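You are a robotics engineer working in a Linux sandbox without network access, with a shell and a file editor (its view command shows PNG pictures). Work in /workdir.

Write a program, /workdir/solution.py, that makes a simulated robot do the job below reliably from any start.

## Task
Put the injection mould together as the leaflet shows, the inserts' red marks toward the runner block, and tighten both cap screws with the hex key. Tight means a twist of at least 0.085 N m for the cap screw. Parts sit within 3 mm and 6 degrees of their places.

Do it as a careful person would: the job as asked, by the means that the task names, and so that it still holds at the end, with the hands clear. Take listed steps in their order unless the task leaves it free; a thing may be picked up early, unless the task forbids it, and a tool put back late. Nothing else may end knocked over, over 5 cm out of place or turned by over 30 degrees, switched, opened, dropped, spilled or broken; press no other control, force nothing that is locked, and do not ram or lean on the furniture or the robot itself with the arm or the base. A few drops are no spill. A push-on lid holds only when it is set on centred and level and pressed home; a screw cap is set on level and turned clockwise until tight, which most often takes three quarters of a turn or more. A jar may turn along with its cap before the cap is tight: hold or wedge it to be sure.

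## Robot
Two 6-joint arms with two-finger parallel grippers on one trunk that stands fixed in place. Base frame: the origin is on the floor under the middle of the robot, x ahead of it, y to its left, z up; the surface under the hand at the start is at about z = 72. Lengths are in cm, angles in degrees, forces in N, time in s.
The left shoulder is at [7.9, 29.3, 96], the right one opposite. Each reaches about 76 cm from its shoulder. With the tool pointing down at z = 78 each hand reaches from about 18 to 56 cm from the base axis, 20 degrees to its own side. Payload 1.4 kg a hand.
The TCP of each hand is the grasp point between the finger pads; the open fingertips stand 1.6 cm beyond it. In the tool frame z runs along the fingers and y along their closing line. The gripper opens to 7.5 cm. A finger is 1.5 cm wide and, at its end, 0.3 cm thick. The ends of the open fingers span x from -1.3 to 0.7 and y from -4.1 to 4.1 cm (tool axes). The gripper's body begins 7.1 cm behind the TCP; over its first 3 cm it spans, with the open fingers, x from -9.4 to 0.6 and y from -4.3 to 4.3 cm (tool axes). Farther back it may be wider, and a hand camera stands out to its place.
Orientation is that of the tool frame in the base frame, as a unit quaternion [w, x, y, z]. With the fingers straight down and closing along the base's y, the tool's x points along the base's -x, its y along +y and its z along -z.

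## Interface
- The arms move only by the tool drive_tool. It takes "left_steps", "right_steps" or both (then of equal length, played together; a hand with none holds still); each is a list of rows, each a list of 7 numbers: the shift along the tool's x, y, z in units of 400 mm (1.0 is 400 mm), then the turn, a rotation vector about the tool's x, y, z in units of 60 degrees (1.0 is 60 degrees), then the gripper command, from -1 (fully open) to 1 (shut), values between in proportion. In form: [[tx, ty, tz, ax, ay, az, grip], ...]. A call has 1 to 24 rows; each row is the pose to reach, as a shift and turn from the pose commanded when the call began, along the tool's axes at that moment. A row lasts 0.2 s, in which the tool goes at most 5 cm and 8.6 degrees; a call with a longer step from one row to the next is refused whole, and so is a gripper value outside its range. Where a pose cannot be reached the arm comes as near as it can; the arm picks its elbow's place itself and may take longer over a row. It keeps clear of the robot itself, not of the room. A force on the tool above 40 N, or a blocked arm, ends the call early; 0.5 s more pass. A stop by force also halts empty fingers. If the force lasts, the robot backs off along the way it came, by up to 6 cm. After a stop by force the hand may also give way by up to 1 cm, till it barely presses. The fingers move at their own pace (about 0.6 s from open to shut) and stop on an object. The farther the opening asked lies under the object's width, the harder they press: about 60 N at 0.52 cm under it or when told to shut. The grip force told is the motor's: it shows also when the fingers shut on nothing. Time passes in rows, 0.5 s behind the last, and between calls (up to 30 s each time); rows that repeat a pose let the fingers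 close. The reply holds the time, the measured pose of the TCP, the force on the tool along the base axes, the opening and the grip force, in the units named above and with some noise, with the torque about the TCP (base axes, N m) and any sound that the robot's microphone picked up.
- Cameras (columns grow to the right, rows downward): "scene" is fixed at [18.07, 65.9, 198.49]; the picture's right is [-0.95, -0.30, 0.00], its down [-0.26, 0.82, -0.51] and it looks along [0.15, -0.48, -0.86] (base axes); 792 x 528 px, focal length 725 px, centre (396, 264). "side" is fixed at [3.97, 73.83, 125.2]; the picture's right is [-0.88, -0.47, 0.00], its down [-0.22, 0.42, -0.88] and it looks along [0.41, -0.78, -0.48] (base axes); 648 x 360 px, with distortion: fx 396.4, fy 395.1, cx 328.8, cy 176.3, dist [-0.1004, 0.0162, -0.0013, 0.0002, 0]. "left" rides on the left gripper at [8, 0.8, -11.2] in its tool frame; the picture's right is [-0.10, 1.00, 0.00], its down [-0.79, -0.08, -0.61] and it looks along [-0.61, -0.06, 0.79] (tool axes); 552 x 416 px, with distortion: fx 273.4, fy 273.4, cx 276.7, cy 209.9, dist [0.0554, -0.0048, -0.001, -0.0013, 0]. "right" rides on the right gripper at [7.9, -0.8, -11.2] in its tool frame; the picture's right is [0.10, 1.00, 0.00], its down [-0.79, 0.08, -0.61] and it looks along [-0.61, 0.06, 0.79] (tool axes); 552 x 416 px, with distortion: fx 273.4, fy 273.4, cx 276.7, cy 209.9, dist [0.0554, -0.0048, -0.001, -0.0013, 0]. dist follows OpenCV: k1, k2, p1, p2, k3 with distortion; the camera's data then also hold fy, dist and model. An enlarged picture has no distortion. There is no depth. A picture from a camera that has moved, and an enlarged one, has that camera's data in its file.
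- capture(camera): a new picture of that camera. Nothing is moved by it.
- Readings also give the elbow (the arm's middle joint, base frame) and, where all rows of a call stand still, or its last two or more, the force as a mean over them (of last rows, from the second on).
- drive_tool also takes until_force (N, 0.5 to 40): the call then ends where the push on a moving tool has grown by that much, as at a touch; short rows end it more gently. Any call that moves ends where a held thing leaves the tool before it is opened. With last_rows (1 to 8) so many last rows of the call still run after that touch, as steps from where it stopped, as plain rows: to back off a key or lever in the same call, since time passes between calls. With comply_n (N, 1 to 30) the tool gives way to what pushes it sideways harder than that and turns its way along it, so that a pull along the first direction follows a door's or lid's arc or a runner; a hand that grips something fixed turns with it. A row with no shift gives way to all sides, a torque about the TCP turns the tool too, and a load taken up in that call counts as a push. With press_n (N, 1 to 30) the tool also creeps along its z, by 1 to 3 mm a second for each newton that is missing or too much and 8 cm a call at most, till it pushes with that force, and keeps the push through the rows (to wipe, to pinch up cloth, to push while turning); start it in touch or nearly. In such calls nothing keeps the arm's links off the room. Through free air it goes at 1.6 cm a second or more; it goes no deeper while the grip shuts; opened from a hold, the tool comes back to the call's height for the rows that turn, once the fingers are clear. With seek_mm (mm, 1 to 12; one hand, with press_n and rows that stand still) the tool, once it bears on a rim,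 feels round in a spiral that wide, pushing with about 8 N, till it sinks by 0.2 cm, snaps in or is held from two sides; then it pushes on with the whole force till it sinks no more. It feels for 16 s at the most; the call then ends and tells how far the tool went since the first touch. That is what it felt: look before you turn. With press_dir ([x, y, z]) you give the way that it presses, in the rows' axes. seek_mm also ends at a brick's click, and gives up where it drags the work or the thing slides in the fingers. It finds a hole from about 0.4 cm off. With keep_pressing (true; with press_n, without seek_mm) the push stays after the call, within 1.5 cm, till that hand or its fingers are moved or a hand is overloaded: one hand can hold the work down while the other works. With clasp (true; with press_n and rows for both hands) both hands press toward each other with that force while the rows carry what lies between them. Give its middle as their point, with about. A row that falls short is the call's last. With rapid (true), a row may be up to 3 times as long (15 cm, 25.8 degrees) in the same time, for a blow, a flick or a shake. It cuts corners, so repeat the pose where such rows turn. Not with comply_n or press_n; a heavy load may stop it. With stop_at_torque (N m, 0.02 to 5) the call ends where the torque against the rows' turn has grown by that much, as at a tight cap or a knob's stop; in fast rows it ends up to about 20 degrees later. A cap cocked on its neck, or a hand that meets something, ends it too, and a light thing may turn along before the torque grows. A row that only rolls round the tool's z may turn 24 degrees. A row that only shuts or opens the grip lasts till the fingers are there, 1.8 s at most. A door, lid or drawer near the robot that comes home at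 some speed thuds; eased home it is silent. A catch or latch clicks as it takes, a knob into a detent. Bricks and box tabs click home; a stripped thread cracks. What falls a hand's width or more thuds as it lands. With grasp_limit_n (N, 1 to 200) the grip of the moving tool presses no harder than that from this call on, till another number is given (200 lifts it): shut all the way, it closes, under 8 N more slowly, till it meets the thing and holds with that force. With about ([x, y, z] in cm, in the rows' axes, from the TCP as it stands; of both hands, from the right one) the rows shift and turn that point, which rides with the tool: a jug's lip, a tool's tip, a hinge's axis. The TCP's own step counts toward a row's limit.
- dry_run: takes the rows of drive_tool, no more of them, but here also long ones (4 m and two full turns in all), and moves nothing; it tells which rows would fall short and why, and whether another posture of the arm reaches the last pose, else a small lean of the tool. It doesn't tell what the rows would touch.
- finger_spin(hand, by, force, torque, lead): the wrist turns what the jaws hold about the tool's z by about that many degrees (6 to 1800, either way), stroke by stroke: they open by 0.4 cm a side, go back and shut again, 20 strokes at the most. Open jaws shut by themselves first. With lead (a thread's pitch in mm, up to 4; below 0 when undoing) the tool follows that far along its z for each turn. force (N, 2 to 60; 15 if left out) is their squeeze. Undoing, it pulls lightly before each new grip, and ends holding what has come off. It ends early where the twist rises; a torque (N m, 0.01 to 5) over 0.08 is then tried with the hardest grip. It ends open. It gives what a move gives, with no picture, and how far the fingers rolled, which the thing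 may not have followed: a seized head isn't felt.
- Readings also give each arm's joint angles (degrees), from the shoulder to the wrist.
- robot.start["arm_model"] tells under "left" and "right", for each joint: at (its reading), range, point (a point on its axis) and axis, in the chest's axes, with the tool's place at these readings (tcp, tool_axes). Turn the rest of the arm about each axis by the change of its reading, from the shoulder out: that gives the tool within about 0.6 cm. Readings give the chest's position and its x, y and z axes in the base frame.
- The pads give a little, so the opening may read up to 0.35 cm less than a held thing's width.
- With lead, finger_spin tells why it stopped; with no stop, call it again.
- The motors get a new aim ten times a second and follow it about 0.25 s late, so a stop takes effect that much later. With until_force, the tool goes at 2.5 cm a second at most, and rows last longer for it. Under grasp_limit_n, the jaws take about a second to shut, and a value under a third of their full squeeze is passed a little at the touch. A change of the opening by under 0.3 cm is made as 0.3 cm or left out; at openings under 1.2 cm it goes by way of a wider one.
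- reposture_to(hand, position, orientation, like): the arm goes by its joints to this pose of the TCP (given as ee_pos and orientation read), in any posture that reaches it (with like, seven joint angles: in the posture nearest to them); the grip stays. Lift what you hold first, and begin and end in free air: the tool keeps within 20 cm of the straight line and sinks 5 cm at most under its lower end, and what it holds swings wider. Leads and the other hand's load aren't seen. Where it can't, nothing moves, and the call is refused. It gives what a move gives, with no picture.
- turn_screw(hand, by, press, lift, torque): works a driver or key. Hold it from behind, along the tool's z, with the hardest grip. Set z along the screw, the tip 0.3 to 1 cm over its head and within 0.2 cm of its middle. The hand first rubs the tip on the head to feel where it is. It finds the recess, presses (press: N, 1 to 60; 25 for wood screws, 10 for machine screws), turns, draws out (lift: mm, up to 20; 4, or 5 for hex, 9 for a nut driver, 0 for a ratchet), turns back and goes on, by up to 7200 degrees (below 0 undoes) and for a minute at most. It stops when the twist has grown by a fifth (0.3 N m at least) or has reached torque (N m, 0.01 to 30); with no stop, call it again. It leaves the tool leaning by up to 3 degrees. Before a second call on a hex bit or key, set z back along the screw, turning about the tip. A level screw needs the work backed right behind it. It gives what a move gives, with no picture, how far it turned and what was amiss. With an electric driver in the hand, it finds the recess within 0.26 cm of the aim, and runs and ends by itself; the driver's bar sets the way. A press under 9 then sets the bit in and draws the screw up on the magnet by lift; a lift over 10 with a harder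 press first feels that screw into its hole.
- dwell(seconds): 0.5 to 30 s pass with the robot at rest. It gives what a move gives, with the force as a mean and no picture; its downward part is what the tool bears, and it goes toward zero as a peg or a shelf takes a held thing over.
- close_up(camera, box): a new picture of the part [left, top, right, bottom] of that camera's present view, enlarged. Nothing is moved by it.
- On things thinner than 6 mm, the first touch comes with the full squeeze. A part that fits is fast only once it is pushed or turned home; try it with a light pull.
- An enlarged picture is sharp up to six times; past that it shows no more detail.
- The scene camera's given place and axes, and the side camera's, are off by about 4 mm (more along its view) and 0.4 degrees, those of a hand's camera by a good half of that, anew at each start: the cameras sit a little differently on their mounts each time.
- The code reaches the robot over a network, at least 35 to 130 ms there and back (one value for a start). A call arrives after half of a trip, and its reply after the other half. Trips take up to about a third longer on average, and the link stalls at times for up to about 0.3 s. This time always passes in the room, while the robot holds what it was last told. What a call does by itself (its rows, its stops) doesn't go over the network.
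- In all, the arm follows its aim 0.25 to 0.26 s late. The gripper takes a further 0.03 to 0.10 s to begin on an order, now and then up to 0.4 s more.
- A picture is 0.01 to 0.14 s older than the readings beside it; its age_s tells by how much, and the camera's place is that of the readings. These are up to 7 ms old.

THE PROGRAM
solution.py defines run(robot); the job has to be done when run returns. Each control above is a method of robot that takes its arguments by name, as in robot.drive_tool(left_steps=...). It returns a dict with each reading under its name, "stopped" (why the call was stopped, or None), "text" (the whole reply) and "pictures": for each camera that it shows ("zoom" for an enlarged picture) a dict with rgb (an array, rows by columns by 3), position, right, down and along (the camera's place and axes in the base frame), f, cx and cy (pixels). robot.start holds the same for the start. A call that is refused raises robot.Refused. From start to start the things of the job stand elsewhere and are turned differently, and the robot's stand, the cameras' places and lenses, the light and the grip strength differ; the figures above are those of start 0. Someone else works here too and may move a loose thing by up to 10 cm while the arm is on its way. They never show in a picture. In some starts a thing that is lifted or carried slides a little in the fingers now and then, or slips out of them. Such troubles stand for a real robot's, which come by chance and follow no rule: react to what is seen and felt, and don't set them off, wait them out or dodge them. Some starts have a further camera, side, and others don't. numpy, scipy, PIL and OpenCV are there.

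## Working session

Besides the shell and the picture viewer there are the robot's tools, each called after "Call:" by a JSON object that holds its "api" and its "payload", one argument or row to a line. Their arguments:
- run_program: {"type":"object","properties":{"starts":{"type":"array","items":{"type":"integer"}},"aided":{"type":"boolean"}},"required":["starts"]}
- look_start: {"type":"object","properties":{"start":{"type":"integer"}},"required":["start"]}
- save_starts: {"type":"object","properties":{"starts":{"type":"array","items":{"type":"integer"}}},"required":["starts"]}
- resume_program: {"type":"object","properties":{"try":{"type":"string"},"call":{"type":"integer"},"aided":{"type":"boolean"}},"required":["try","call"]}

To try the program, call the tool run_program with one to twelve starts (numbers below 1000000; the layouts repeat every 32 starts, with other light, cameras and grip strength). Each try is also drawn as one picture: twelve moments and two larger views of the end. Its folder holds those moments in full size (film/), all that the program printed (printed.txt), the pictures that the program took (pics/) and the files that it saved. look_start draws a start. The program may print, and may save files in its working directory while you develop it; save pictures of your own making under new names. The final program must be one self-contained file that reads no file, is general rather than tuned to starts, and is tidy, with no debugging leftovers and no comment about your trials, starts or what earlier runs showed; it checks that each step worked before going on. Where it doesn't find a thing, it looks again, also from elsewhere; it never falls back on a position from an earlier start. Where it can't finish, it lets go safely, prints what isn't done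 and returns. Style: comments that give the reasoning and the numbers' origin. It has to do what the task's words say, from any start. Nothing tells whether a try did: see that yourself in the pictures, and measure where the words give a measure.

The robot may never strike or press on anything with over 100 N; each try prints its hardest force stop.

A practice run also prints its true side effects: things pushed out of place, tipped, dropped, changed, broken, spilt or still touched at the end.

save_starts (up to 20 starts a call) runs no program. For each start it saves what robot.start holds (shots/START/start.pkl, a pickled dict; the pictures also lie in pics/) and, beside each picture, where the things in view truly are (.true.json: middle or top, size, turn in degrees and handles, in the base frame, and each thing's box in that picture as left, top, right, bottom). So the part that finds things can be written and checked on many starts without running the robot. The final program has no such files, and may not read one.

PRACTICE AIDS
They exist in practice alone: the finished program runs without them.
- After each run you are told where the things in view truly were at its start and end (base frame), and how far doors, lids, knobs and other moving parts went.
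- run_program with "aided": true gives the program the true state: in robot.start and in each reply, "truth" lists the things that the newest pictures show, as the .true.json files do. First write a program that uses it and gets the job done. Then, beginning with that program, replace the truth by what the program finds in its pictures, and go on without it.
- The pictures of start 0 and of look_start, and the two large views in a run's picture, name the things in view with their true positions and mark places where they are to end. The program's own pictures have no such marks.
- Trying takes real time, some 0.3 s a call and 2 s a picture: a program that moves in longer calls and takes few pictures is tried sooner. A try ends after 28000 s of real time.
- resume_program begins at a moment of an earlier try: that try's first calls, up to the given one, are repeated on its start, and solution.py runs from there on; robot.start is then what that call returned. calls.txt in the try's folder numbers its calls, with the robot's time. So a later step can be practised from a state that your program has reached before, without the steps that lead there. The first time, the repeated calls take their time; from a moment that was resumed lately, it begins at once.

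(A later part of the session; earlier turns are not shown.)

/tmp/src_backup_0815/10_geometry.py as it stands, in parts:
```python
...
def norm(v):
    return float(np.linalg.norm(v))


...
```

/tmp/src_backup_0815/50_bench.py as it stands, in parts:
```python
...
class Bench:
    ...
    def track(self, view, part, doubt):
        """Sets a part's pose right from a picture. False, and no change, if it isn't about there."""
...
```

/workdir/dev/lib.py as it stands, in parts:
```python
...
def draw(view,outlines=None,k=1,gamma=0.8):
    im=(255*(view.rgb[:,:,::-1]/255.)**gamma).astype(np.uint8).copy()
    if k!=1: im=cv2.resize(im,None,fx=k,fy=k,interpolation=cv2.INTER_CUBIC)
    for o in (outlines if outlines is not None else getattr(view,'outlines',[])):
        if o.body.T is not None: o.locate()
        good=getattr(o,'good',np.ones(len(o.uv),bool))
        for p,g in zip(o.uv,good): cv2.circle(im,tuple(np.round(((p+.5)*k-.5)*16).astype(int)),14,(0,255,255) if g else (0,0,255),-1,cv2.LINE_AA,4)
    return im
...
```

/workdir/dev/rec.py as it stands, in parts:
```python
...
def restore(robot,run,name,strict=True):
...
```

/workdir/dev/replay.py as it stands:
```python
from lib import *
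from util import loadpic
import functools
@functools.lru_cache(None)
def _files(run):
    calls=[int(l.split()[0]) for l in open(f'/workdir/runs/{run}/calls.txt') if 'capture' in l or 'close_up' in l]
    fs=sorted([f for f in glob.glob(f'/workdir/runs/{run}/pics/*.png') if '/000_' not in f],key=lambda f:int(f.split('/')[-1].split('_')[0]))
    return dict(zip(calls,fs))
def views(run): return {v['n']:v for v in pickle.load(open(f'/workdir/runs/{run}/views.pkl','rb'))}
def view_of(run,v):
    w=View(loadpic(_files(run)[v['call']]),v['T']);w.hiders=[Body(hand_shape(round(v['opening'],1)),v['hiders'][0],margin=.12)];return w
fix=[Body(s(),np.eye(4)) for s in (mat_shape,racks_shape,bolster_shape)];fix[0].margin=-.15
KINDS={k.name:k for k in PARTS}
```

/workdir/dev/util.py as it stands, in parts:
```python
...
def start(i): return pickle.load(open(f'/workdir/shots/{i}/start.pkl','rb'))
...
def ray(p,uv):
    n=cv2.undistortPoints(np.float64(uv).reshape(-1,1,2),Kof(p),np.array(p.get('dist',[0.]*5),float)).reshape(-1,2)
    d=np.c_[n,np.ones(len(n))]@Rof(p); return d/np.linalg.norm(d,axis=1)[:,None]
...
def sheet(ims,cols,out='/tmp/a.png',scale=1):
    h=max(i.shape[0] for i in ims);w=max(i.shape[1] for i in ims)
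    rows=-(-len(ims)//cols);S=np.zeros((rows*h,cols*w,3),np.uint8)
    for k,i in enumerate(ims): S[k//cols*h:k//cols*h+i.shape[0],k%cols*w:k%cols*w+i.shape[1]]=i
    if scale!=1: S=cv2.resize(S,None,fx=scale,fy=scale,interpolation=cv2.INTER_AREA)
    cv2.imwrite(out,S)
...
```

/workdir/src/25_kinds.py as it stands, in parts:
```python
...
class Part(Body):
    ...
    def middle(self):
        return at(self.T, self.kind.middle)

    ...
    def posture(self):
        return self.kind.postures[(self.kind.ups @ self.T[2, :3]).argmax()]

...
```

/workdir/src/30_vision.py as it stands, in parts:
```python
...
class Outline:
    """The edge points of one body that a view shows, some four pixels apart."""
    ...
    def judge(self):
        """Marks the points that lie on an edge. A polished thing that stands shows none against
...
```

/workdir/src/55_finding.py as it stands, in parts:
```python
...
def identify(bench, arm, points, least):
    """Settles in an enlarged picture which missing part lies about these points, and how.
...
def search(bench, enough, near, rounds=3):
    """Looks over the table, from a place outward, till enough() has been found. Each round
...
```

Call:
{"api": "run_program", "payload": {
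  "starts": [0,1,7,9,14,21,27,31],
  "aided": true
}}

```text
start 0: the program did not end by itself; ended at 1541 s after 1166 calls; force stops 0; side effects: none; picture: runs/046_start0/film.png
truly, at the start (base frame, cm): guide pillar middle [49.0, 24.5, 76.0], turned -90.0 degrees; guide pillar middle [49.0, 20.0, 76.0], turned -90.0 degrees; guide pillar middle [49.0, 15.5, 76.0], turned -90.0 degrees; guide pillar middle [49.0, 11.0, 76.0], turned -90.0 degrees; brass sprue pin middle [41.5, 10.6, 74.9], turned -90.0 degrees; runner block middle [53.2, 7.0, 74.0], turned -175.0 degrees; cavity insert middle [34.0, 34.3, 73.2], turned -102.0 degrees; cavity insert middle [54.4, 21.2, 74.0], turned -73.0 degrees; core pin middle [30.2, 8.7, 74.1], turned 115.0 degrees; core pin middle [54.7, 30.9, 73.3], turned -41.0 degrees; core pin middle [31.3, 25.0, 74.1], turned -170.0 degrees; core pin middle [22.0, 5.7, 73.3], turned 125.0 degrees; mould plate middle [52.6, -28.0, 73.5], turned 85.0 degrees; sprue bush middle [32.0, -45.0, 75.4], turned -90.0 degrees; locating ring middle [28.1, -63.5, 72.5], turned 159.0 degrees; cap screw middle [54.1, -47.0, 73.2], turned 37.0 degrees
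truly, at the end (base frame, cm): guide pillar middle [37.9, -5.6, 76.2], turned 74.0 degrees; guide pillar middle [37.9, -23.5, 76.2], turned -18.0 degrees; guide pillar middle [41.1, -5.5, 76.2], turned -60.0 degrees; guide pillar middle [41.0, -23.5, 76.2], turned -106.0 degrees; brass sprue pin middle [39.5, -14.5, 75.0], turned 75.0 degrees; runner block middle [39.4, -14.5, 75.6], turned 90.0 degrees; cavity insert middle [39.4, -18.1, 75.6], turned -90.0 degrees; cavity insert middle [39.4, -10.9, 75.6], turned 90.0 degrees; core pin middle [38.6, -18.9, 76.7], turned 55.0 degrees; core pin middle [38.6, -10.2, 76.7], turned -117.0 degrees; core pin middle [40.3, -10.2, 76.7], turned 40.0 degrees; core pin middle [40.3, -18.9, 76.7], turned 95.0 degrees; mould plate middle [38.9, -14.4, 79.7], turned 91.0 degrees; sprue bush middle [32.0, -45.0, 75.4], turned -90.0 degrees; locating ring middle [28.1, -63.5, 72.5], turned 159.0 degrees; cap screw middle [54.1, -47.0, 73.2], turned 37.0 degrees

start 1: the program ran to its end; ended at 2940 s after 2416 calls; force stops 0; side effects: none; picture: runs/046_start1/film.png
truly, at the start (base frame, cm): guide pillar middle [54.0, 14.5, 76.0], turned -90.0 degrees; guide pillar middle [54.0, 10.0, 76.0], turned -90.0 degrees; guide pillar middle [54.0, 5.5, 76.0], turned -90.0 degrees; guide pillar middle [54.0, 1.0, 76.0], turned -90.0 degrees; brass sprue pin middle [46.5, 0.6, 74.9], turned -90.0 degrees; runner block middle [33.7, -7.0, 74.0], turned -153.0 degrees; cavity insert middle [35.1, 9.6, 74.0], turned 145.0 degrees; cavity insert middle [27.6, -17.6, 73.8], turned -120.0 degrees; core pin middle [38.3, 19.7, 73.3], turned -116.0 degrees; core pin middle [63.3, 17.4, 73.3], turned 161.0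 degrees; core pin middle [48.4, -4.3, 74.1], turned 13.0 degrees; core pin middle [37.3, -9.5, 74.1], turned 10.0 degrees; mould plate middle [58.7, -59.8, 73.5], turned -33.0 degrees; sprue bush middle [37.0, -55.0, 75.4], turned -90.0 degrees; locating ring middle [48.6, -74.8, 72.5], turned -170.0 degrees; cap screw middle [52.6, -40.1, 73.2], turned -52.0 degrees
truly, at the end (base frame, cm): guide pillar middle [54.0, 14.5, 76.0], turned -90.0 degrees; guide pillar middle [54.0, 10.0, 76.0], turned -90.0 degrees; guide pillar middle [54.0, 5.5, 76.0], turned -90.0 degrees; guide pillar middle [54.0, 1.0, 76.0], turned -90.0 degrees; runner block middle [44.5, -24.4, 75.6], turned 90.0 degrees; cavity insert middle [33.0, -15.9, 74.0], turned -151.0 degrees; cavity insert middle [44.6, -27.5, 77.0], turned -135.0 degrees; core pin middle [37.3, -9.5, 74.1], turned 10.0 degrees; mould plate middle [58.7, -59.8, 73.5], turned -33.0 degrees; sprue bush middle [37.0, -55.0, 75.4], turned -90.0 degrees; locating ring middle [48.6, -74.8, 72.5], turned -170.0 degrees; cap screw middle [52.6, -40.1, 73.2], turned -52.0 degrees; cap screw middle [30.8, -51.5, 73.2], turned -123.0 degrees; hex key middle [45.3, -53.5, 74.4], turned -90.0 degrees; mould bolster middle [44.5, -24.5, 74.2], turned -90.0 degrees; mould board middle [45.0, -24.5, 73.7], turned -90.0 degrees
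 ["the cavity insert isn't where it was", 'the right arm is caught on something', 'the right arm is caught on something', 'the right arm is caught on something', 'the right arm is caught on something', "the cavity insert couldn't be brought to its place", 'Not done: fitting a cavity insert; fitting a cavity insert; '] 9 12

start 7: the program ran to its end; ended at 2664 s after 1905 calls; force stops 0; side effects: none; picture: runs/046_start7/film.png
truly, at the start (base frame, cm): guide pillar middle [54.0, 34.5, 76.0], turned -90.0 degrees; guide pillar middle [54.0, 30.0, 76.0], turned -90.0 degrees; guide pillar middle [54.0, 25.5, 76.0], turned -90.0 degrees; guide pillar middle [54.0, 21.0, 76.0], turned -90.0 degrees; brass sprue pin middle [46.5, 20.6, 74.9], turned -90.0 degrees; runner block middle [34.8, 13.8, 74.0], turned 134.0 degrees; cavity insert middle [43.7, 12.5, 74.0], turned -160.0 degrees; cavity insert middle [53.7, 6.3, 74.0], turned 168.0 degrees; core pin middle [61.2, 33.2, 74.1], turned 39.0 degrees; core pin middle [32.1, 26.2, 74.1], turned 14.0 degrees; core pin middle [48.0, 42.2, 73.3], turned 55.0 degrees; core pin middle [55.8, 41.5, 73.3], turned 19.0 degrees; mould plate middle [55.0, -42.1, 73.5], turned -107.0 degrees; sprue bush middle [37.0, -35.0, 75.4], turned -90.0 degrees; locating ring middle [32.4, -36.5, 73.3], turned -158.0 degrees; cap screw middle [49.4, -23.0, 73.2], turned -90.0 degrees
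truly, at the end (base frame, cm): guide pillar middle [42.9, -13.5, 76.2], turned -126.0 degrees; guide pillar middle [46.1, 4.5, 76.2], turned -115.0 degrees; guide pillar middle [46.1, -13.5, 76.2], turned -92.0 degrees; guide pillar middle [42.9, 4.5, 76.2], turned -75.0 degrees; runner block middle [44.5, -4.5, 75.6], turned 90.0 degrees; cavity insert middle [44.5, -0.9, 75.6], turned 90.0 degrees; cavity insert middle [44.5, -8.1, 75.6], turned -90.0 degrees; core pin middle [43.6, -0.2, 76.7], turned 19.0 degrees; core pin middle [45.3, -8.8, 76.7], turned -137.0 degrees; core pin middle [45.3, -0.1, 76.7], turned -54.0 degrees; mould plate middle [44.4, -4.5, 77.5], turned -90.0 degrees; sprue bush middle [44.3, -4.5, 78.2], turned -41.0 degrees; locating ring middle [44.3, -4.6, 78.7], turned -68.0 degrees; cap screw middle [44.5, -11.5, 76.9], turned 127.0 degrees; cap screw middle [44.5, 2.5, 76.9], turned -151.0 degrees; hex key middle [45.3, -33.5, 74.4], turned -90.0 degrees
 ['The mould is together, and both cap screws are tight.'] 1 7

start 9: the program ran to its end; ended at 2336 s after 1930 calls; force stops 0; side effects: none; picture: runs/046_start9/film.png
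truly, at the start (base frame, cm): guide pillar middle [59.0, 24.5, 76.0], turned -90.0 degrees; guide pillar middle [59.0, 20.0, 76.0], turned -90.0 degrees; guide pillar middle [59.0, 15.5, 76.0], turned -90.0 degrees; guide pillar middle [59.0, 11.0, 76.0], turned -90.0 degrees; brass sprue pin middle [51.5, 10.6, 74.9], turned -90.0 degrees; runner block middle [42.9, 16.3, 74.0], turned 131.0 degrees; cavity insert middle [33.7, 18.2, 74.0], turned 43.0 degrees; cavity insert middle [59.8, -5.1, 74.0], turned 75.0 degrees; core pin middle [46.1, 5.9, 74.1], turned 28.0 degrees; core pin middle [31.7, -3.5, 73.3], turned 55.0 degrees; core pin middle [61.8, 0.1, 74.1], turned -87.0 degrees; core pin middle [42.2, 34.4, 73.3], turned -154.0 degrees; mould plate middle [53.5, -56.3, 73.5], turned -23.0 degrees; sprue bush middle [42.0, -45.0, 75.4], turned -90.0 degrees; locating ring middle [51.1, -37.2, 73.3], turned -45.0 degrees; cap screw middle [35.4, -32.4, 73.2], turned 57.0 degrees
truly, at the end (base frame, cm): guide pillar middle [47.9, -5.5, 76.2], turned -115.0 degrees; guide pillar middle [47.9, -23.5, 76.2], turned 9.0 degrees; guide pillar middle [51.1, -5.5, 76.2], turned -115.0 degrees; guide pillar middle [51.0, -23.5, 76.2], turned 165.0 degrees; runner block middle [49.5, -14.5, 75.6], turned -90.0 degrees; cavity insert middle [49.4, -18.1, 75.6], turned -90.0 degrees; cavity insert middle [49.5, -10.9, 75.6], turned 90.0 degrees; core pin middle [50.3, -10.2, 76.7], turned 34.0 degrees; core pin middle [48.6, -10.2, 76.7], turned -106.0 degrees; mould plate middle [49.5, -14.6, 77.5], turned 90.0 degrees; sprue bush middle [68.1, -5.9, 73.4], turned 32.0 degrees; locating ring middle [49.2, -14.6, 78.7], turned 39.0 degrees; cap screw middle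 [49.5, -21.5, 76.9], turned 166.0 degrees; cap screw middle [49.5, -7.5, 76.9], turned 154.0 degrees; hex key middle [50.3, -43.5, 74.4], turned -90.0 degrees; mould bolster middle [49.5, -14.5, 74.2], turned -90.0 degrees
 ["the runner block isn't where it was", 'the sprue bush is out of reach', "the locating ring isn't in its place", "the locating ring isn't in its place", 'Not done: fitting a sprue bush'] 5 12

start 14: the program ran to its end; ended at 2417 s after 1818 calls; force stops 0; side effects: none; picture: runs/046_start14/film.png
truly, at the start (base frame, cm): guide pillar middle [49.0, 29.5, 76.0], turned -90.0 degrees; guide pillar middle [49.0, 25.0, 76.0], turned -90.0 degrees; guide pillar middle [49.0, 20.5, 76.0], turned -90.0 degrees; guide pillar middle [49.0, 16.0, 76.0], turned -90.0 degrees; brass sprue pin middle [41.5, 15.6, 74.9], turned -90.0 degrees; runner block middle [37.3, 29.0, 74.0], turned 16.0 degrees; cavity insert middle [28.8, 26.0, 74.0], turned -91.0 degrees; cavity insert middle [22.8, 5.6, 73.9], turned -154.0 degrees; core pin middle [31.7, 3.4, 74.1], turned -127.0 degrees; core pin middle [45.2, 22.0, 74.1], turned 146.0 degrees; core pin middle [54.5, 5.6, 74.1], turned 131.0 degrees; core pin middle [51.9, 18.0, 74.1], turned 24.0 degrees; mould plate middle [24.2, -20.8, 73.5], turned -86.0 degrees; sprue bush middle [32.0, -40.0, 75.4], turned -90.0 degrees; locating ring middle [53.6, -38.8, 73.3], turned 176.0 degrees; cap screw middle [35.6, -45.6, 73.2], turned 170.0 degrees
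truly, at the end (base frame, cm): guide pillar middle [41.1, -0.5, 76.2], turned -177.0 degrees; guide pillar middle [37.9, -0.5, 76.2], turned -165.0 degrees; guide pillar middle [37.9, -18.5, 76.2], turned -113.0 degrees; guide pillar middle [41.1, -18.5, 76.2], turned -165.0 degrees; runner block middle [39.5, -9.5, 75.6], turned -90.0 degrees; cavity insert middle [39.5, -13.1, 75.6], turned -90.0 degrees; cavity insert middle [39.5, -5.9, 75.6], turned 90.0 degrees; core pin middle [40.3, -13.8, 76.7], turned -171.0 degrees; core pin middle [38.6, -5.2, 76.7], turned 108.0 degrees; core pin middle [40.3, -5.2, 76.7], turned -7.0 degrees; mould plate middle [39.5, -9.6, 77.5], turned -90.0 degrees; sprue bush middle [39.4, -9.6, 78.2], turned -5.0 degrees; locating ring middle [39.4, -9.7, 78.7], turned 7.0 degrees; cap screw middle [39.5, -2.5, 76.9], turned -41.0 degrees; cap screw middle [39.5, -16.5, 76.9], turned 158.0 degrees; hex key middle [40.3, -38.5, 74.4], turned -90.0 degrees
 ['The mould is together, and both cap screws are tight.'] 1 8

start 21: the program ran to its end; ended at 3616 s after 3296 calls; force stops 0; side effects: none; picture: runs/046_start21/film.png
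truly, at the start (base frame, cm): guide pillar middle [59.0, 29.5, 76.0], turned -90.0 degrees; guide pillar middle [59.0, 25.0, 76.0], turned -90.0 degrees; guide pillar middle [59.0, 20.5, 76.0], turned -90.0 degrees; guide pillar middle [59.0, 16.0, 76.0], turned -90.0 degrees; brass sprue pin middle [51.5, 15.6, 74.9], turned -90.0 degrees; runner block middle [44.8, 29.0, 74.0], turned -105.0 degrees; cavity insert middle [37.2, 39.4, 73.2], turned -47.0 degrees; cavity insert middle [65.6, 30.5, 74.0], turned 78.0 degrees; core pin middle [62.9, 11.3, 74.1], turned 27.0 degrees; core pin middle [38.3, 4.6, 74.1], turned -4.0 degrees; core pin middle [47.0, 14.7, 74.1], turned -14.0 degrees; core pin middle [51.5, 37.9, 73.3], turned 58.0 degrees; mould plate middle [58.7, -39.3, 73.5], turned -102.0 degrees; sprue bush middle [42.0, -40.0, 75.4], turned -90.0 degrees; locating ring middle [72.4, -35.9, 72.5], turned -52.0 degrees; mould bolster middle [49.5, -9.5, 74.2], turned -90.0 degrees
truly, at the end (base frame, cm): guide pillar middle [51.1, -0.5, 76.2], turned -114.0 degrees; guide pillar middle [47.8, -18.5, 76.2], turned 17.0 degrees; guide pillar middle [47.9, -0.5, 76.2], turned 77.0 degrees; guide pillar middle [51.0, -18.5, 76.2], turned -85.0 degrees; brass sprue pin middle [49.5, -9.5, 75.0], turned -45.0 degrees; runner block middle [49.5, -9.5, 75.6], turned -89.0 degrees; cavity insert middle [49.5, -5.9, 75.6], turned 90.0 degrees; cavity insert middle [49.5, -13.1, 75.6], turned -90.0 degrees; core pin middle [50.3, -5.1, 76.7], turned -3.0 degrees; core pin middle [50.3, -13.8, 76.7], turned -49.0 degrees; core pin middle [48.6, -5.1, 76.7], turned -13.0 degrees; core pin middle [48.6, -13.8, 76.7], turned 10.0 degrees; mould plate middle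 [49.5, -9.4, 77.5], turned 89.0 degrees; sprue bush middle [49.0, -38.6, 74.2], turned -88.0 degrees; locating ring middle [49.3, -9.4, 78.7], turned 37.0 degrees; cap screw middle [49.5, -2.5, 76.9], turned 42.0 degrees
 ['no sprue bush is to be found', 'Not done: fitting a sprue bush'] 2 9

start 27: the program ran to its end; ended at 3779 s after 2959 calls; force stops 0; side effects: none; picture: runs/046_start27/film.png
truly, at the start (base frame, cm): guide pillar middle [49.0, 14.5, 76.0], turned -90.0 degrees; guide pillar middle [49.0, 10.0, 76.0], turned -90.0 degrees; guide pillar middle [49.0, 5.5, 76.0], turned -90.0 degrees; guide pillar middle [49.0, 1.0, 76.0], turned -90.0 degrees; brass sprue pin middle [41.5, 0.6, 74.9], turned -90.0 degrees; runner block middle [25.0, 18.3, 74.0], turned -117.0 degrees; cavity insert middle [24.3, -4.8, 74.0], turned -135.0 degrees; cavity insert middle [28.2, -14.8, 74.0], turned -42.0 degrees; core pin middle [58.7, 8.1, 73.3], turned 9.0 degrees; core pin middle [38.9, 23.3, 73.3], turned 166.0 degrees; core pin middle [53.3, -17.8, 74.1], turned 59.0 degrees; core pin middle [56.3, 20.8, 73.3], turned -51.0 degrees; mould plate middle [52.2, -60.3, 73.5], turned 92.0 degrees; sprue bush middle [32.0, -55.0, 75.4], turned -90.0 degrees; locating ring middle [36.0, -73.3, 72.5], turned 53.0 degrees; cap screw middle [29.7, -44.3, 73.2], turned -167.0 degrees
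truly, at the end (base frame, cm): guide pillar middle [37.9, -15.5, 76.2], turned -47.0 degrees; guide pillar middle [37.9, -33.5, 76.2], turned -180.0 degrees; guide pillar middle [41.1, -15.5, 76.2], turned -107.0 degrees; guide pillar middle [41.1, -33.5, 76.2], turned 125.0 degrees; runner block middle [39.4, -24.5, 75.6], turned 90.0 degrees; cavity insert middle [39.5, -28.1, 75.6], turned -89.0 degrees; cavity insert middle [39.5, -20.9, 75.6], turned 90.0 degrees; core pin middle [38.7, -28.8, 76.7], turned 104.0 degrees; core pin middle [40.3, -20.1, 76.7], turned 30.0 degrees; core pin middle [40.3, -28.8, 76.7], turned -31.0 degrees; core pin middle [38.6, -20.2, 76.7], turned 177.0 degrees; mould plate middle [39.5, -24.4, 77.5], turned -90.0 degrees; sprue bush middle [39.4, -24.4, 78.2], turned -15.0 degrees; locating ring middle [39.4, -24.4, 78.7], turned -156.0 degrees; cap screw middle [39.5, -17.5, 76.9], turned -144.0 degrees; cap screw middle [39.5, -31.5, 76.9], turned 122.0 degrees
 ["the cavity insert isn't where it was", 'no free way for the left arm', 'The mould is together, and both cap screws are tight.'] 3 13

start 31: the program ran to its end; ended at 2795 s after 2090 calls; force stops 0; side effects: none; picture: runs/046_start31/film.png
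truly, at the start (base frame, cm): guide pillar middle [54.0, 24.5, 76.0], turned -90.0 degrees; guide pillar middle [54.0, 20.0, 76.0], turned -90.0 degrees; guide pillar middle [54.0, 15.5, 76.0], turned -90.0 degrees; guide pillar middle [54.0, 11.0, 76.0], turned -90.0 degrees; brass sprue pin middle [46.5, 10.6, 74.9], turned -90.0 degrees; runner block middle [45.9, 30.2, 73.6], turned 173.0 degrees; cavity insert middle [59.5, 14.1, 74.0], turned -85.0 degrees; cavity insert middle [37.1, 1.4, 74.0], turned 46.0 degrees; core pin middle [55.0, 29.5, 73.3], turned -4.0 degrees; core pin middle [63.0, 23.8, 73.3], turned 98.0 degrees; core pin middle [30.4, 24.8, 74.1], turned -12.0 degrees; core pin middle [28.9, 15.7, 74.1], turned -131.0 degrees; mould plate middle [54.8, -43.5, 73.5], turned -80.0 degrees; sprue bush middle [37.0, -45.0, 75.4], turned -90.0 degrees; locating ring middle [32.2, -49.2, 73.3], turned -32.0 degrees; cap screw middle [35.0, -30.6, 73.2], turned 90.0 degrees
truly, at the end (base frame, cm): guide pillar middle [46.1, -5.5, 76.2], turned 104.0 degrees; guide pillar middle [42.9, -5.5, 76.2], turned -106.0 degrees; guide pillar middle [46.0, -23.5, 76.2], turned -165.0 degrees; guide pillar middle [42.8, -23.5, 76.2], turned -56.0 degrees; brass sprue pin middle [44.5, -14.5, 75.0], turned -105.0 degrees; runner block middle [44.4, -14.5, 75.6], turned 90.0 degrees; cavity insert middle [44.4, -18.1, 75.6], turned -90.0 degrees; cavity insert middle [44.5, -10.9, 75.6], turned 90.0 degrees; core pin middle [43.6, -18.8, 76.7], turned -93.0 degrees; core pin middle [43.6, -10.1, 76.7], turned 85.0 degrees; core pin middle [45.3, -10.2, 76.7], turned 4.0 degrees; core pin middle [45.3, -18.8, 76.7], turned -144.0 degrees; mould plate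 middle [44.5, -14.4, 77.5], turned 90.0 degrees; sprue bush middle [44.4, -14.5, 78.2], turned -103.0 degrees; locating ring middle [44.4, -14.5, 78.7], turned 66.0 degrees; cap screw middle [44.5, -7.5, 76.9], turned 164.0 degrees
 ["the cavity insert isn't where it was", "the cap screw isn't where it was", 'The mould is together, and both cap screws are tight.'] 3 12
```

```bash
cd /workdir; tail -12 runs/046_start0/log.txt | cut -c1-180; tail -3 runs/046_start0/calls.txt | cut -c1-200; cat runs/046_start0/printed.txt; dmesg 2>/dev/null | tail -3; for s in 0 1 7 9 14 21 27 31; do echo "== $s: $(grep DROP runs/046_start$s/log.txt | awk '{print $2,$3}' | tr '\n' ',')"; done; grep -h END runs/046_*/log.txt
```

```text
  track #1136 mould plate False 0.45/444 [0. 0. 0. 0. 0. 0.]
  track #1137 mould plate True 0.53/367 [ 0.16 -0.97 -0.8  -0.86 -2.51 -0.96]
  track #1138 mould plate False 0.50/442 [0. 0. 0. 0. 0. 0.]
    follow 16 [-52.31  20.94 -25.13  20.24 -18.07  22.72] err [ 0.07 -0.35 -0.13  0.22 -0.04 -0.11] tip [ 0.06 -0.    0.29]
  look #1139 right t=1514.3 ok=True 210/214 [-0.11 -0.12  0.13 -0.05 -0.35 -0.1 ]
    follow 11 [ 32.39 -15.66  19.49  -9.42  10.52 -31.87] err [-0.09 -0.01  0.22 -0.09  0.08  0.38] tip [-0.08 -0.04 -0.08]
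  look #1140 right t=1523.9 ok=True 365/539 [ 0.04  0.15 -0.14  0.14  0.31 -0.06]
    follow 9 [ -6.34  20.64 -34.56   1.6    0.88 -24.13] err [ 0.22 -0.39 -0.29  0.38 -0.09  0.13] tip [0.08 0.13 0.44]
  look #1141 right t=1528.9 ok=True 133/133 [ 0.2  -0.04  0.19 -0.08  0.15  0.01]
    follow 15 [ -6.81 -51.73  52.5    8.22   1.4   -8.6 ] err [ 0.01 -0.59  0.21  0.    0.11 -0.1 ] tip [-0.07  0.08  0.12]
    follow 23 [-29.22  26.31   1.58 -47.42  28.24  44.01] err [-0.07 -0.08 -0.17 -0.59 -0.04  0.19] tip [ 0.37 -0.09  0.21]
  look #1142 left t=1541.2 ok=True 119/119 [ 0.26  0.04  0.1  -0.26  0.47 -0.04]
1164 1540.5 s drive_tool
1165 1541.2 s reposture_to
1166 1541.3 s capture
== 0: runner block,cavity insert,guide pillar,guide pillar,mould plate,
== 1: cavity insert,cavity insert,
== 7: cavity insert,core pin,guide pillar,mould plate,sprue bush,
== 9: runner block,core pin,guide pillar,cap screw,sprue bush,locating ring,
== 14: runner block,guide pillar,mould plate,cap screw,sprue bush,locating ring,
== 21: cavity insert,core pin,guide pillar,guide pillar,cap screw,sprue bush,locating ring,
== 27: runner block,cavity insert,core pin,guide pillar,mould plate,cap screw,sprue bush,locating ring,
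== 31: runner block,core pin,core pin,guide pillar,mould plate,cap screw,cap screw,sprue bush,
END t 2939.6 cpu 619.918012877
END t 2417.2 cpu 158.656533815
END t 3615.7 cpu 392.746042039
END t 3779.0 cpu 317.192742883
END t 2794.8 cpu 173.119167872
END t 2663.9 cpu 150.894733203
END t 2336.4 cpu 160.627408275
```

```bash
cd /workdir && grep -n -e PLAN -e PRINT -e DROP -e '^> ' -e STEP runs/046_start1/log.txt | sed -n '/STEP 3/,$p' | sed 's/np.float64//g' | cut -c1-170 | head -70; echo; grep -n -e PLAN -e PRINT -e DROP -e '^> ' -e STEP runs/046_start9/log.txt | sed -n '/STEP 17/,/STEP 18/p' | cut -c1-170;  grep -n -e PLAN -e PRINT -e DROP -e '^> ' -e STEP -e 'certainty' runs/046_start21/log.txt | sed -n '/STEP 17/,/STEP 18/p' | cut -c1-170 | head -40
```

```text
2097:=== STEP 3 fitting a cavity insert t 659.2 call 525 cpu 80
2098:PLAN cavity insert [-9.37 34.13  1.2 ] [('right', 12, 0, ((6.0), (6.0)), array([ 0. , -3.6,  1.6]), '')]
2099:PLAN cavity insert [-16.89   6.91   1.01] [('right', 60, 14, ((6.000000000000001), (6.000000000000001)), array([ 0. , -3.6,  1.6]), '')]
2100:> take cavity insert
2114:DROP cavity insert row 12 [-9.17 34.18  6.24]
2115:PRINT the cavity insert has slipped out of the fingers
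2116:> recover cavity insert
2138:> search
2139:> second_look cavity insert
2166:PLAN cavity insert [-4.39 30.9   1.2 ] [('left', 84, 0, ((6.000000000000001), (6.000000000000001)), array([-9., 23.,  0.]), ''), ('right', 12, 0, ((6.0), (6.0)), arr
2167:PLAN cavity insert [-16.89   6.91   1.01] [('right', 60, 14, ((6.000000000000001), (6.000000000000001)), array([ 0. , -3.6,  1.6]), '')]
2168:> take cavity insert
2181:DROP cavity insert row 13 [-17.31   7.07   6.23]
2182:PRINT the cavity insert has slipped out of the fingers
2183:> recover cavity insert
2223:> search
3244:> second_look cavity insert
5800:PLAN cavity insert [-4.39 30.9   1.2 ] [('left', 84, 0, ((6.000000000000001), (6.000000000000001)), array([-9., 23.,  0.]), ''), ('right', 12, 0, ((6.0), (6.0)), arr
5801:> take cavity insert
5817:> lay_down
5826:PLAN cavity insert [-9.17 23.26  1.2 ] [('right', 12, 0, ((6.0), (6.0)), array([ 0. , -3.6,  1.6]), '')]
5827:> take cavity insert
5833:PRINT the cavity insert isn't where it was
5834:> recover cavity insert
5903:> search
8849:> second_look cavity insert
8900:> second_look cavity insert
9256:PLAN cavity insert [-4.71 19.51  1.2 ] [('right', 12, 0, ((6.0), (6.0)), array([ 0. , -3.6,  1.6]), '')]
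9257:> take cavity insert
9270:> seat
9273:> line_up
9275:PRINT the right arm is caught on something
9276:> recover cavity insert
9278:> put_aside
9279:> lay_down
9288:PLAN cavity insert [-11.33   8.85   1.2 ] [('right', 12, 0, ((6.0), (6.0)), array([ 0. , -3.6,  1.6]), '')]
9289:> take cavity insert
9306:> seat
9309:> line_up
9311:PRINT the right arm is caught on something
9312:> recover cavity insert
9314:> put_aside
9315:> lay_down
9324:PLAN cavity insert [-11.39   8.63   1.2 ] [('right', 84, 0, ((6.000000000000001), (6.000000000000001)), array([-12.,  16.,   0.]), ''), ('right', 60, 0, ((6.00000000
9325:> take cavity insert
9341:> lay_down
9350:PLAN cavity insert [-12.33  15.81   1.28] [('right', 60, 1, ((6.000000000000001), (6.000000000000001)), array([ 0. , -3.6,  1.6]), '')]
9351:> take cavity insert
9366:> seat
9369:> line_up
9371:PRINT the right arm is caught on something
9372:> recover cavity insert
9374:> put_aside
9375:> lay_down
9384:PLAN cavity insert [-11.46   8.64   1.17] [('right', 60, 0, ((6.000000000000001), (6.000000000000001)), array([ 0. , -3.6,  1.6]), '')]
9385:> take cavity insert
9402:> seat
9405:> line_up
9407:PRINT the right arm is caught on something
9408:> recover cavity insert
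9410:> put_aside
9411:> lay_down
9420:PLAN cavity insert [-11.34   8.76   1.17] [('right', 60, 0, ((6.000000000000001), (6.000000000000001)), array([ 0. , -3.6,  1.6]), '')]
9421:> take cavity insert
9434:> seat
9437:> line_up
9439:PRINT the right arm is caught on something
9440:> recover cavity insert
9442:> put_aside
9443:> lay_down

1993:=== STEP 17 fitting a sprue bush t 1695.9 call 1325 cpu 86
1994:PLAN sprue bush [ -7.43 -30.51   2.51] [('right', 0, 0, (4.4, 4.4), array([0., 0., 4.]), '')]
1995:> take sprue bush
2007:DROP sprue bush row 13 [ -7.52 -30.47   7.65]
2008:PRINT the sprue bush has slipped out of the fingers
2009:> recover sprue bush
2020:> search
2370:> second_look sprue bush
2390:PLAN sprue bush [18.66  8.54  0.49] None
2391:> search
2924:> second_look sprue bush
2941:PLAN sprue bush [18.74  8.63  0.49] None
2942:PRINT the sprue bush is out of reach
2943:=== STEP 18 fitting a locating ring t 2208.4 call 1808 cpu 153
3455:=== STEP 17 fitting a sprue bush t 2121.0 call 1709 cpu 141
3456:PLAN sprue bush [ -7.46 -30.53   2.5 ] [('right', 0, 0, (4.4, 4.4), array([0., 0., 4.]), '')]
3457:> take sprue bush
3473:DROP sprue bush row 5 [ -7.5  -30.55   7.73]
3474:PRINT the sprue bush has slipped out of the fingers
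3475:> recover sprue bush
3535:> search
3721:    certainty sprue bush 0.35 match 0.58 [ -8.76 -42.72   1.42]
3773:    certainty sprue bush 0.56 match 0.71 [21.58  3.52  0.91]
3851:    certainty sprue bush 0.35 match 0.54 [-20.75 -18.64   0.5 ]
3854:    certainty sprue bush 0.59 match 0.59 [-20.64 -17.41   0.5 ]
3857:    certainty sprue bush 0.35 match 0.55 [-20.75 -18.67   0.5 ]
3860:    certainty sprue bush 0.57 match 0.57 [-20.64 -17.41   0.5 ]
4081:    certainty sprue bush 0.35 match 0.57 [-17.61 -33.23   0.31]
4084:    certainty sprue bush 0.35 match 0.57 [-17.63 -41.7    0.3 ]
4271:    certainty sprue bush 0.52 match 0.52 [-20.96  -4.44   0.5 ]
4277:    certainty sprue bush 0.53 match 0.53 [-20.96  -4.44   0.5 ]
4598:    certainty sprue bush 0.38 match 0.66 [19.49 -8.06  0.91]
4605:    certainty sprue bush 0.35 match 0.64 [19.71 -5.86  0.92]
4611:    certainty sprue bush 0.35 match 0.71 [20.14 -1.55  0.93]
4622:    certainty sprue bush 0.35 match 0.77 [20.28 -0.12  0.93]
4705:    certainty sprue bush 0.35 match 0.55 [  3.56 -26.01   1.81]
4734:    certainty sprue bush 0.64 match 0.74 [21.5  -8.37  0.51]
4927:    certainty sprue bush 0.38 match 0.83 [19.55 -8.76  0.51]
4930:    certainty sprue bush 0.53 match 0.53 [19.25 -9.58  1.  ]
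4935:    certainty sprue bush 0.44 match 0.59 [18.75 -9.48  0.56]
4938:    certainty sprue bush 0.40 match 0.53 [18.85 -9.17  0.96]
4942:    certainty sprue bush 0.57 match 0.57 [19.6  -9.84  0.27]
5104:    certainty sprue bush 0.35 match 0.56 [17.22 -8.69  1.31]
5144:    certainty sprue bush 0.35 match 0.79 [-17.58 -32.28   0.34]
5148:    certainty sprue bush 0.35 match 0.79 [-17.58 -32.1    0.34]
5161:    certainty sprue bush 0.35 match 0.62 [-15.18 -41.33   1.09]
5403:    certainty sprue bush 0.35 match 0.69 [14.21 26.81  1.4 ]
5450:> search
5840:    certainty sprue bush 0.56 match 0.57 [22.49  1.8   0.51]
5960:    certainty sprue bush 0.35 match 0.57 [ 19.94 -11.56   0.47]
6053:    certainty sprue bush 0.35 match 0.55 [-14.48 -40.77   1.53]
6073:    certainty sprue bush 0.35 match 0.57 [-17.6  -32.47   0.31]
6077:    certainty sprue bush 0.35 match 0.57 [-17.6  -41.16   0.3 ]
6352:    certainty sprue bush 0.35 match 0.53 [-20.84 -31.38   0.5 ]
```

```bash
cd /workdir && ./p - <<'E'
import cv2,glob,numpy as np
ims=[]
for s in (0,1,9,21):
    f=cv2.imread(f'runs/046_start{s}/film.png');ims.append(f[600:1000])
cv2.imwrite('/tmp/a.png',np.vstack(ims))
E
```

```text
(no output)
```

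View /tmp/a.png

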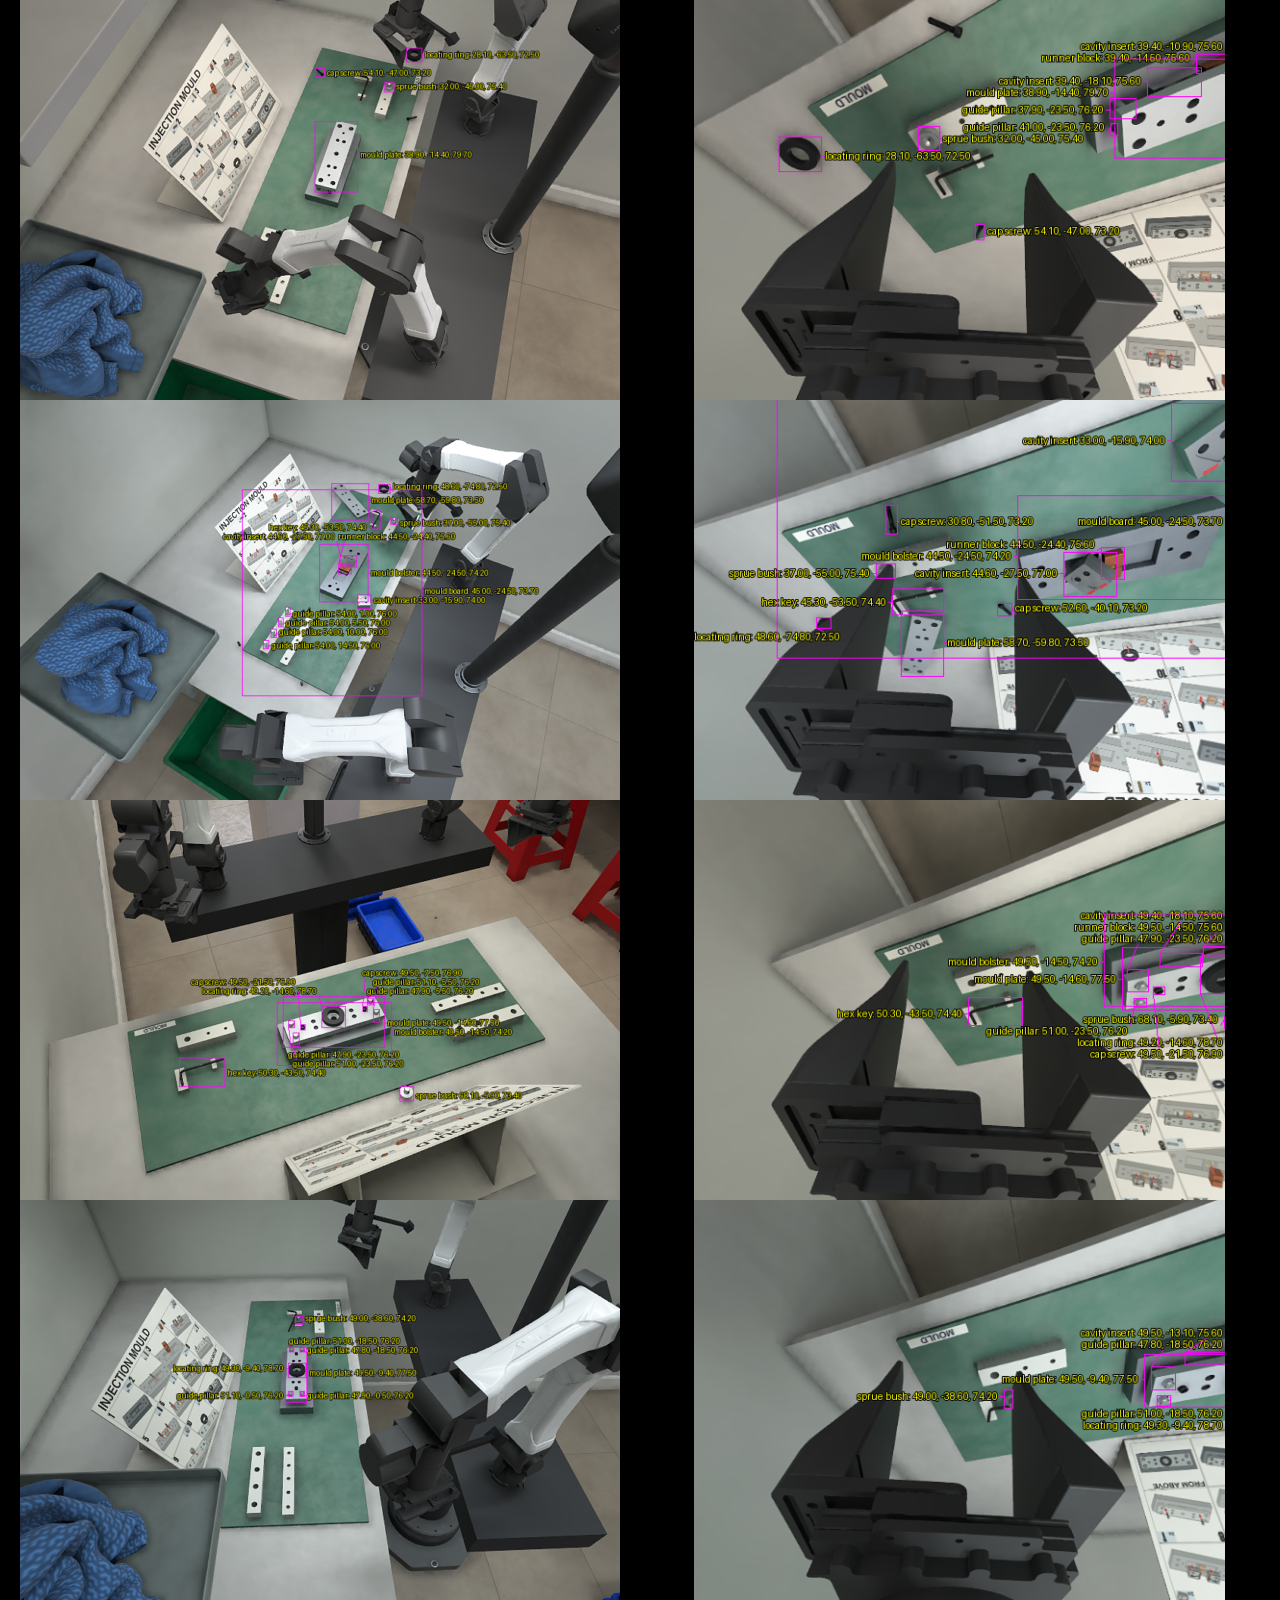

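```bash
cd /workdir && cat > /tmp/an5.py <<'E'
from replay import *
import rec,resource
class R: start=dict(start(0)); Refused=Exception
Bench.track=Bench.track.__closure__[[c.cell_contents.__name__ for c in Bench.track.__closure__].index('track')].cell_contents
rec.log=lambda *a:None
def test(run,cp,kind,true,first,most=8,fix_parts=lambda b:None):
    V=views(run);b=rec.restore(R(),run,cp);fix_parts(b)
    part=[p for p in b.parts if p.kind is kind and not p.fitted][-1]
    calls={}
    for n,v in V.items():
        if n>first and v['kind']==kind.name and norm((at(v['P'],kind.middle)-true)[:2])<1.5: calls.setdefault(v['call'],v)
    IM=[]
    for c,v in list(calls.items())[:most]:
        class A:
            def picture(s,*a): return w
        w=view_of(run,v);part.T=None;part.lost=True;t=time.time()
        r=identify(b,A(),at(v['P'],kind.points),.76)
        print(v['n'],r,None if part.T is None else (part.middle(),part.T[2,:3],part.posture()),round(time.time()-t,1),resource.getrusage(0).ru_maxrss//1000)
        if part.T is not None: o=Outline(w,part,[]);o.search(4);o.judge()
        IM.append(draw(w,[o] if part.T is not None else []))
    return IM
IM=test('046_start1','2',INSERT,np.array([.1,-3,4.2]),1200)+test('046_start21','16',BUSH,np.array([-.5,-29.1,1.4]),1500)
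sheet(IM,4,scale=.6)
E
./p /tmp/an5.py; grep -n DROP -A3 runs/046_start1/log.txt | grep '#' | head; grep -A3 'DROP sprue' runs/046_start21/log.txt | grep '#'
```

```text
1655 False None 0.3 249
1693 False None 0.2 257
1875 False None 0.2 260
1883 False None 0.2 265
1919 False None 0.2 269
1969 False None 0.1 274
1975 False None 0.2 279
2008 False None 0.1 283
2284 False None 0.2 283
2313 False None 0.1 283
2350 False None 0.3 283
2972 False None 0.1 283
3602 True None 0.2 283
4989 False None 0.3 283
6053 False (array([ -0.44, -29.04,   1.29]), array([-0., -0., -1.]), np.str_('fallen')) 0.2 283
```

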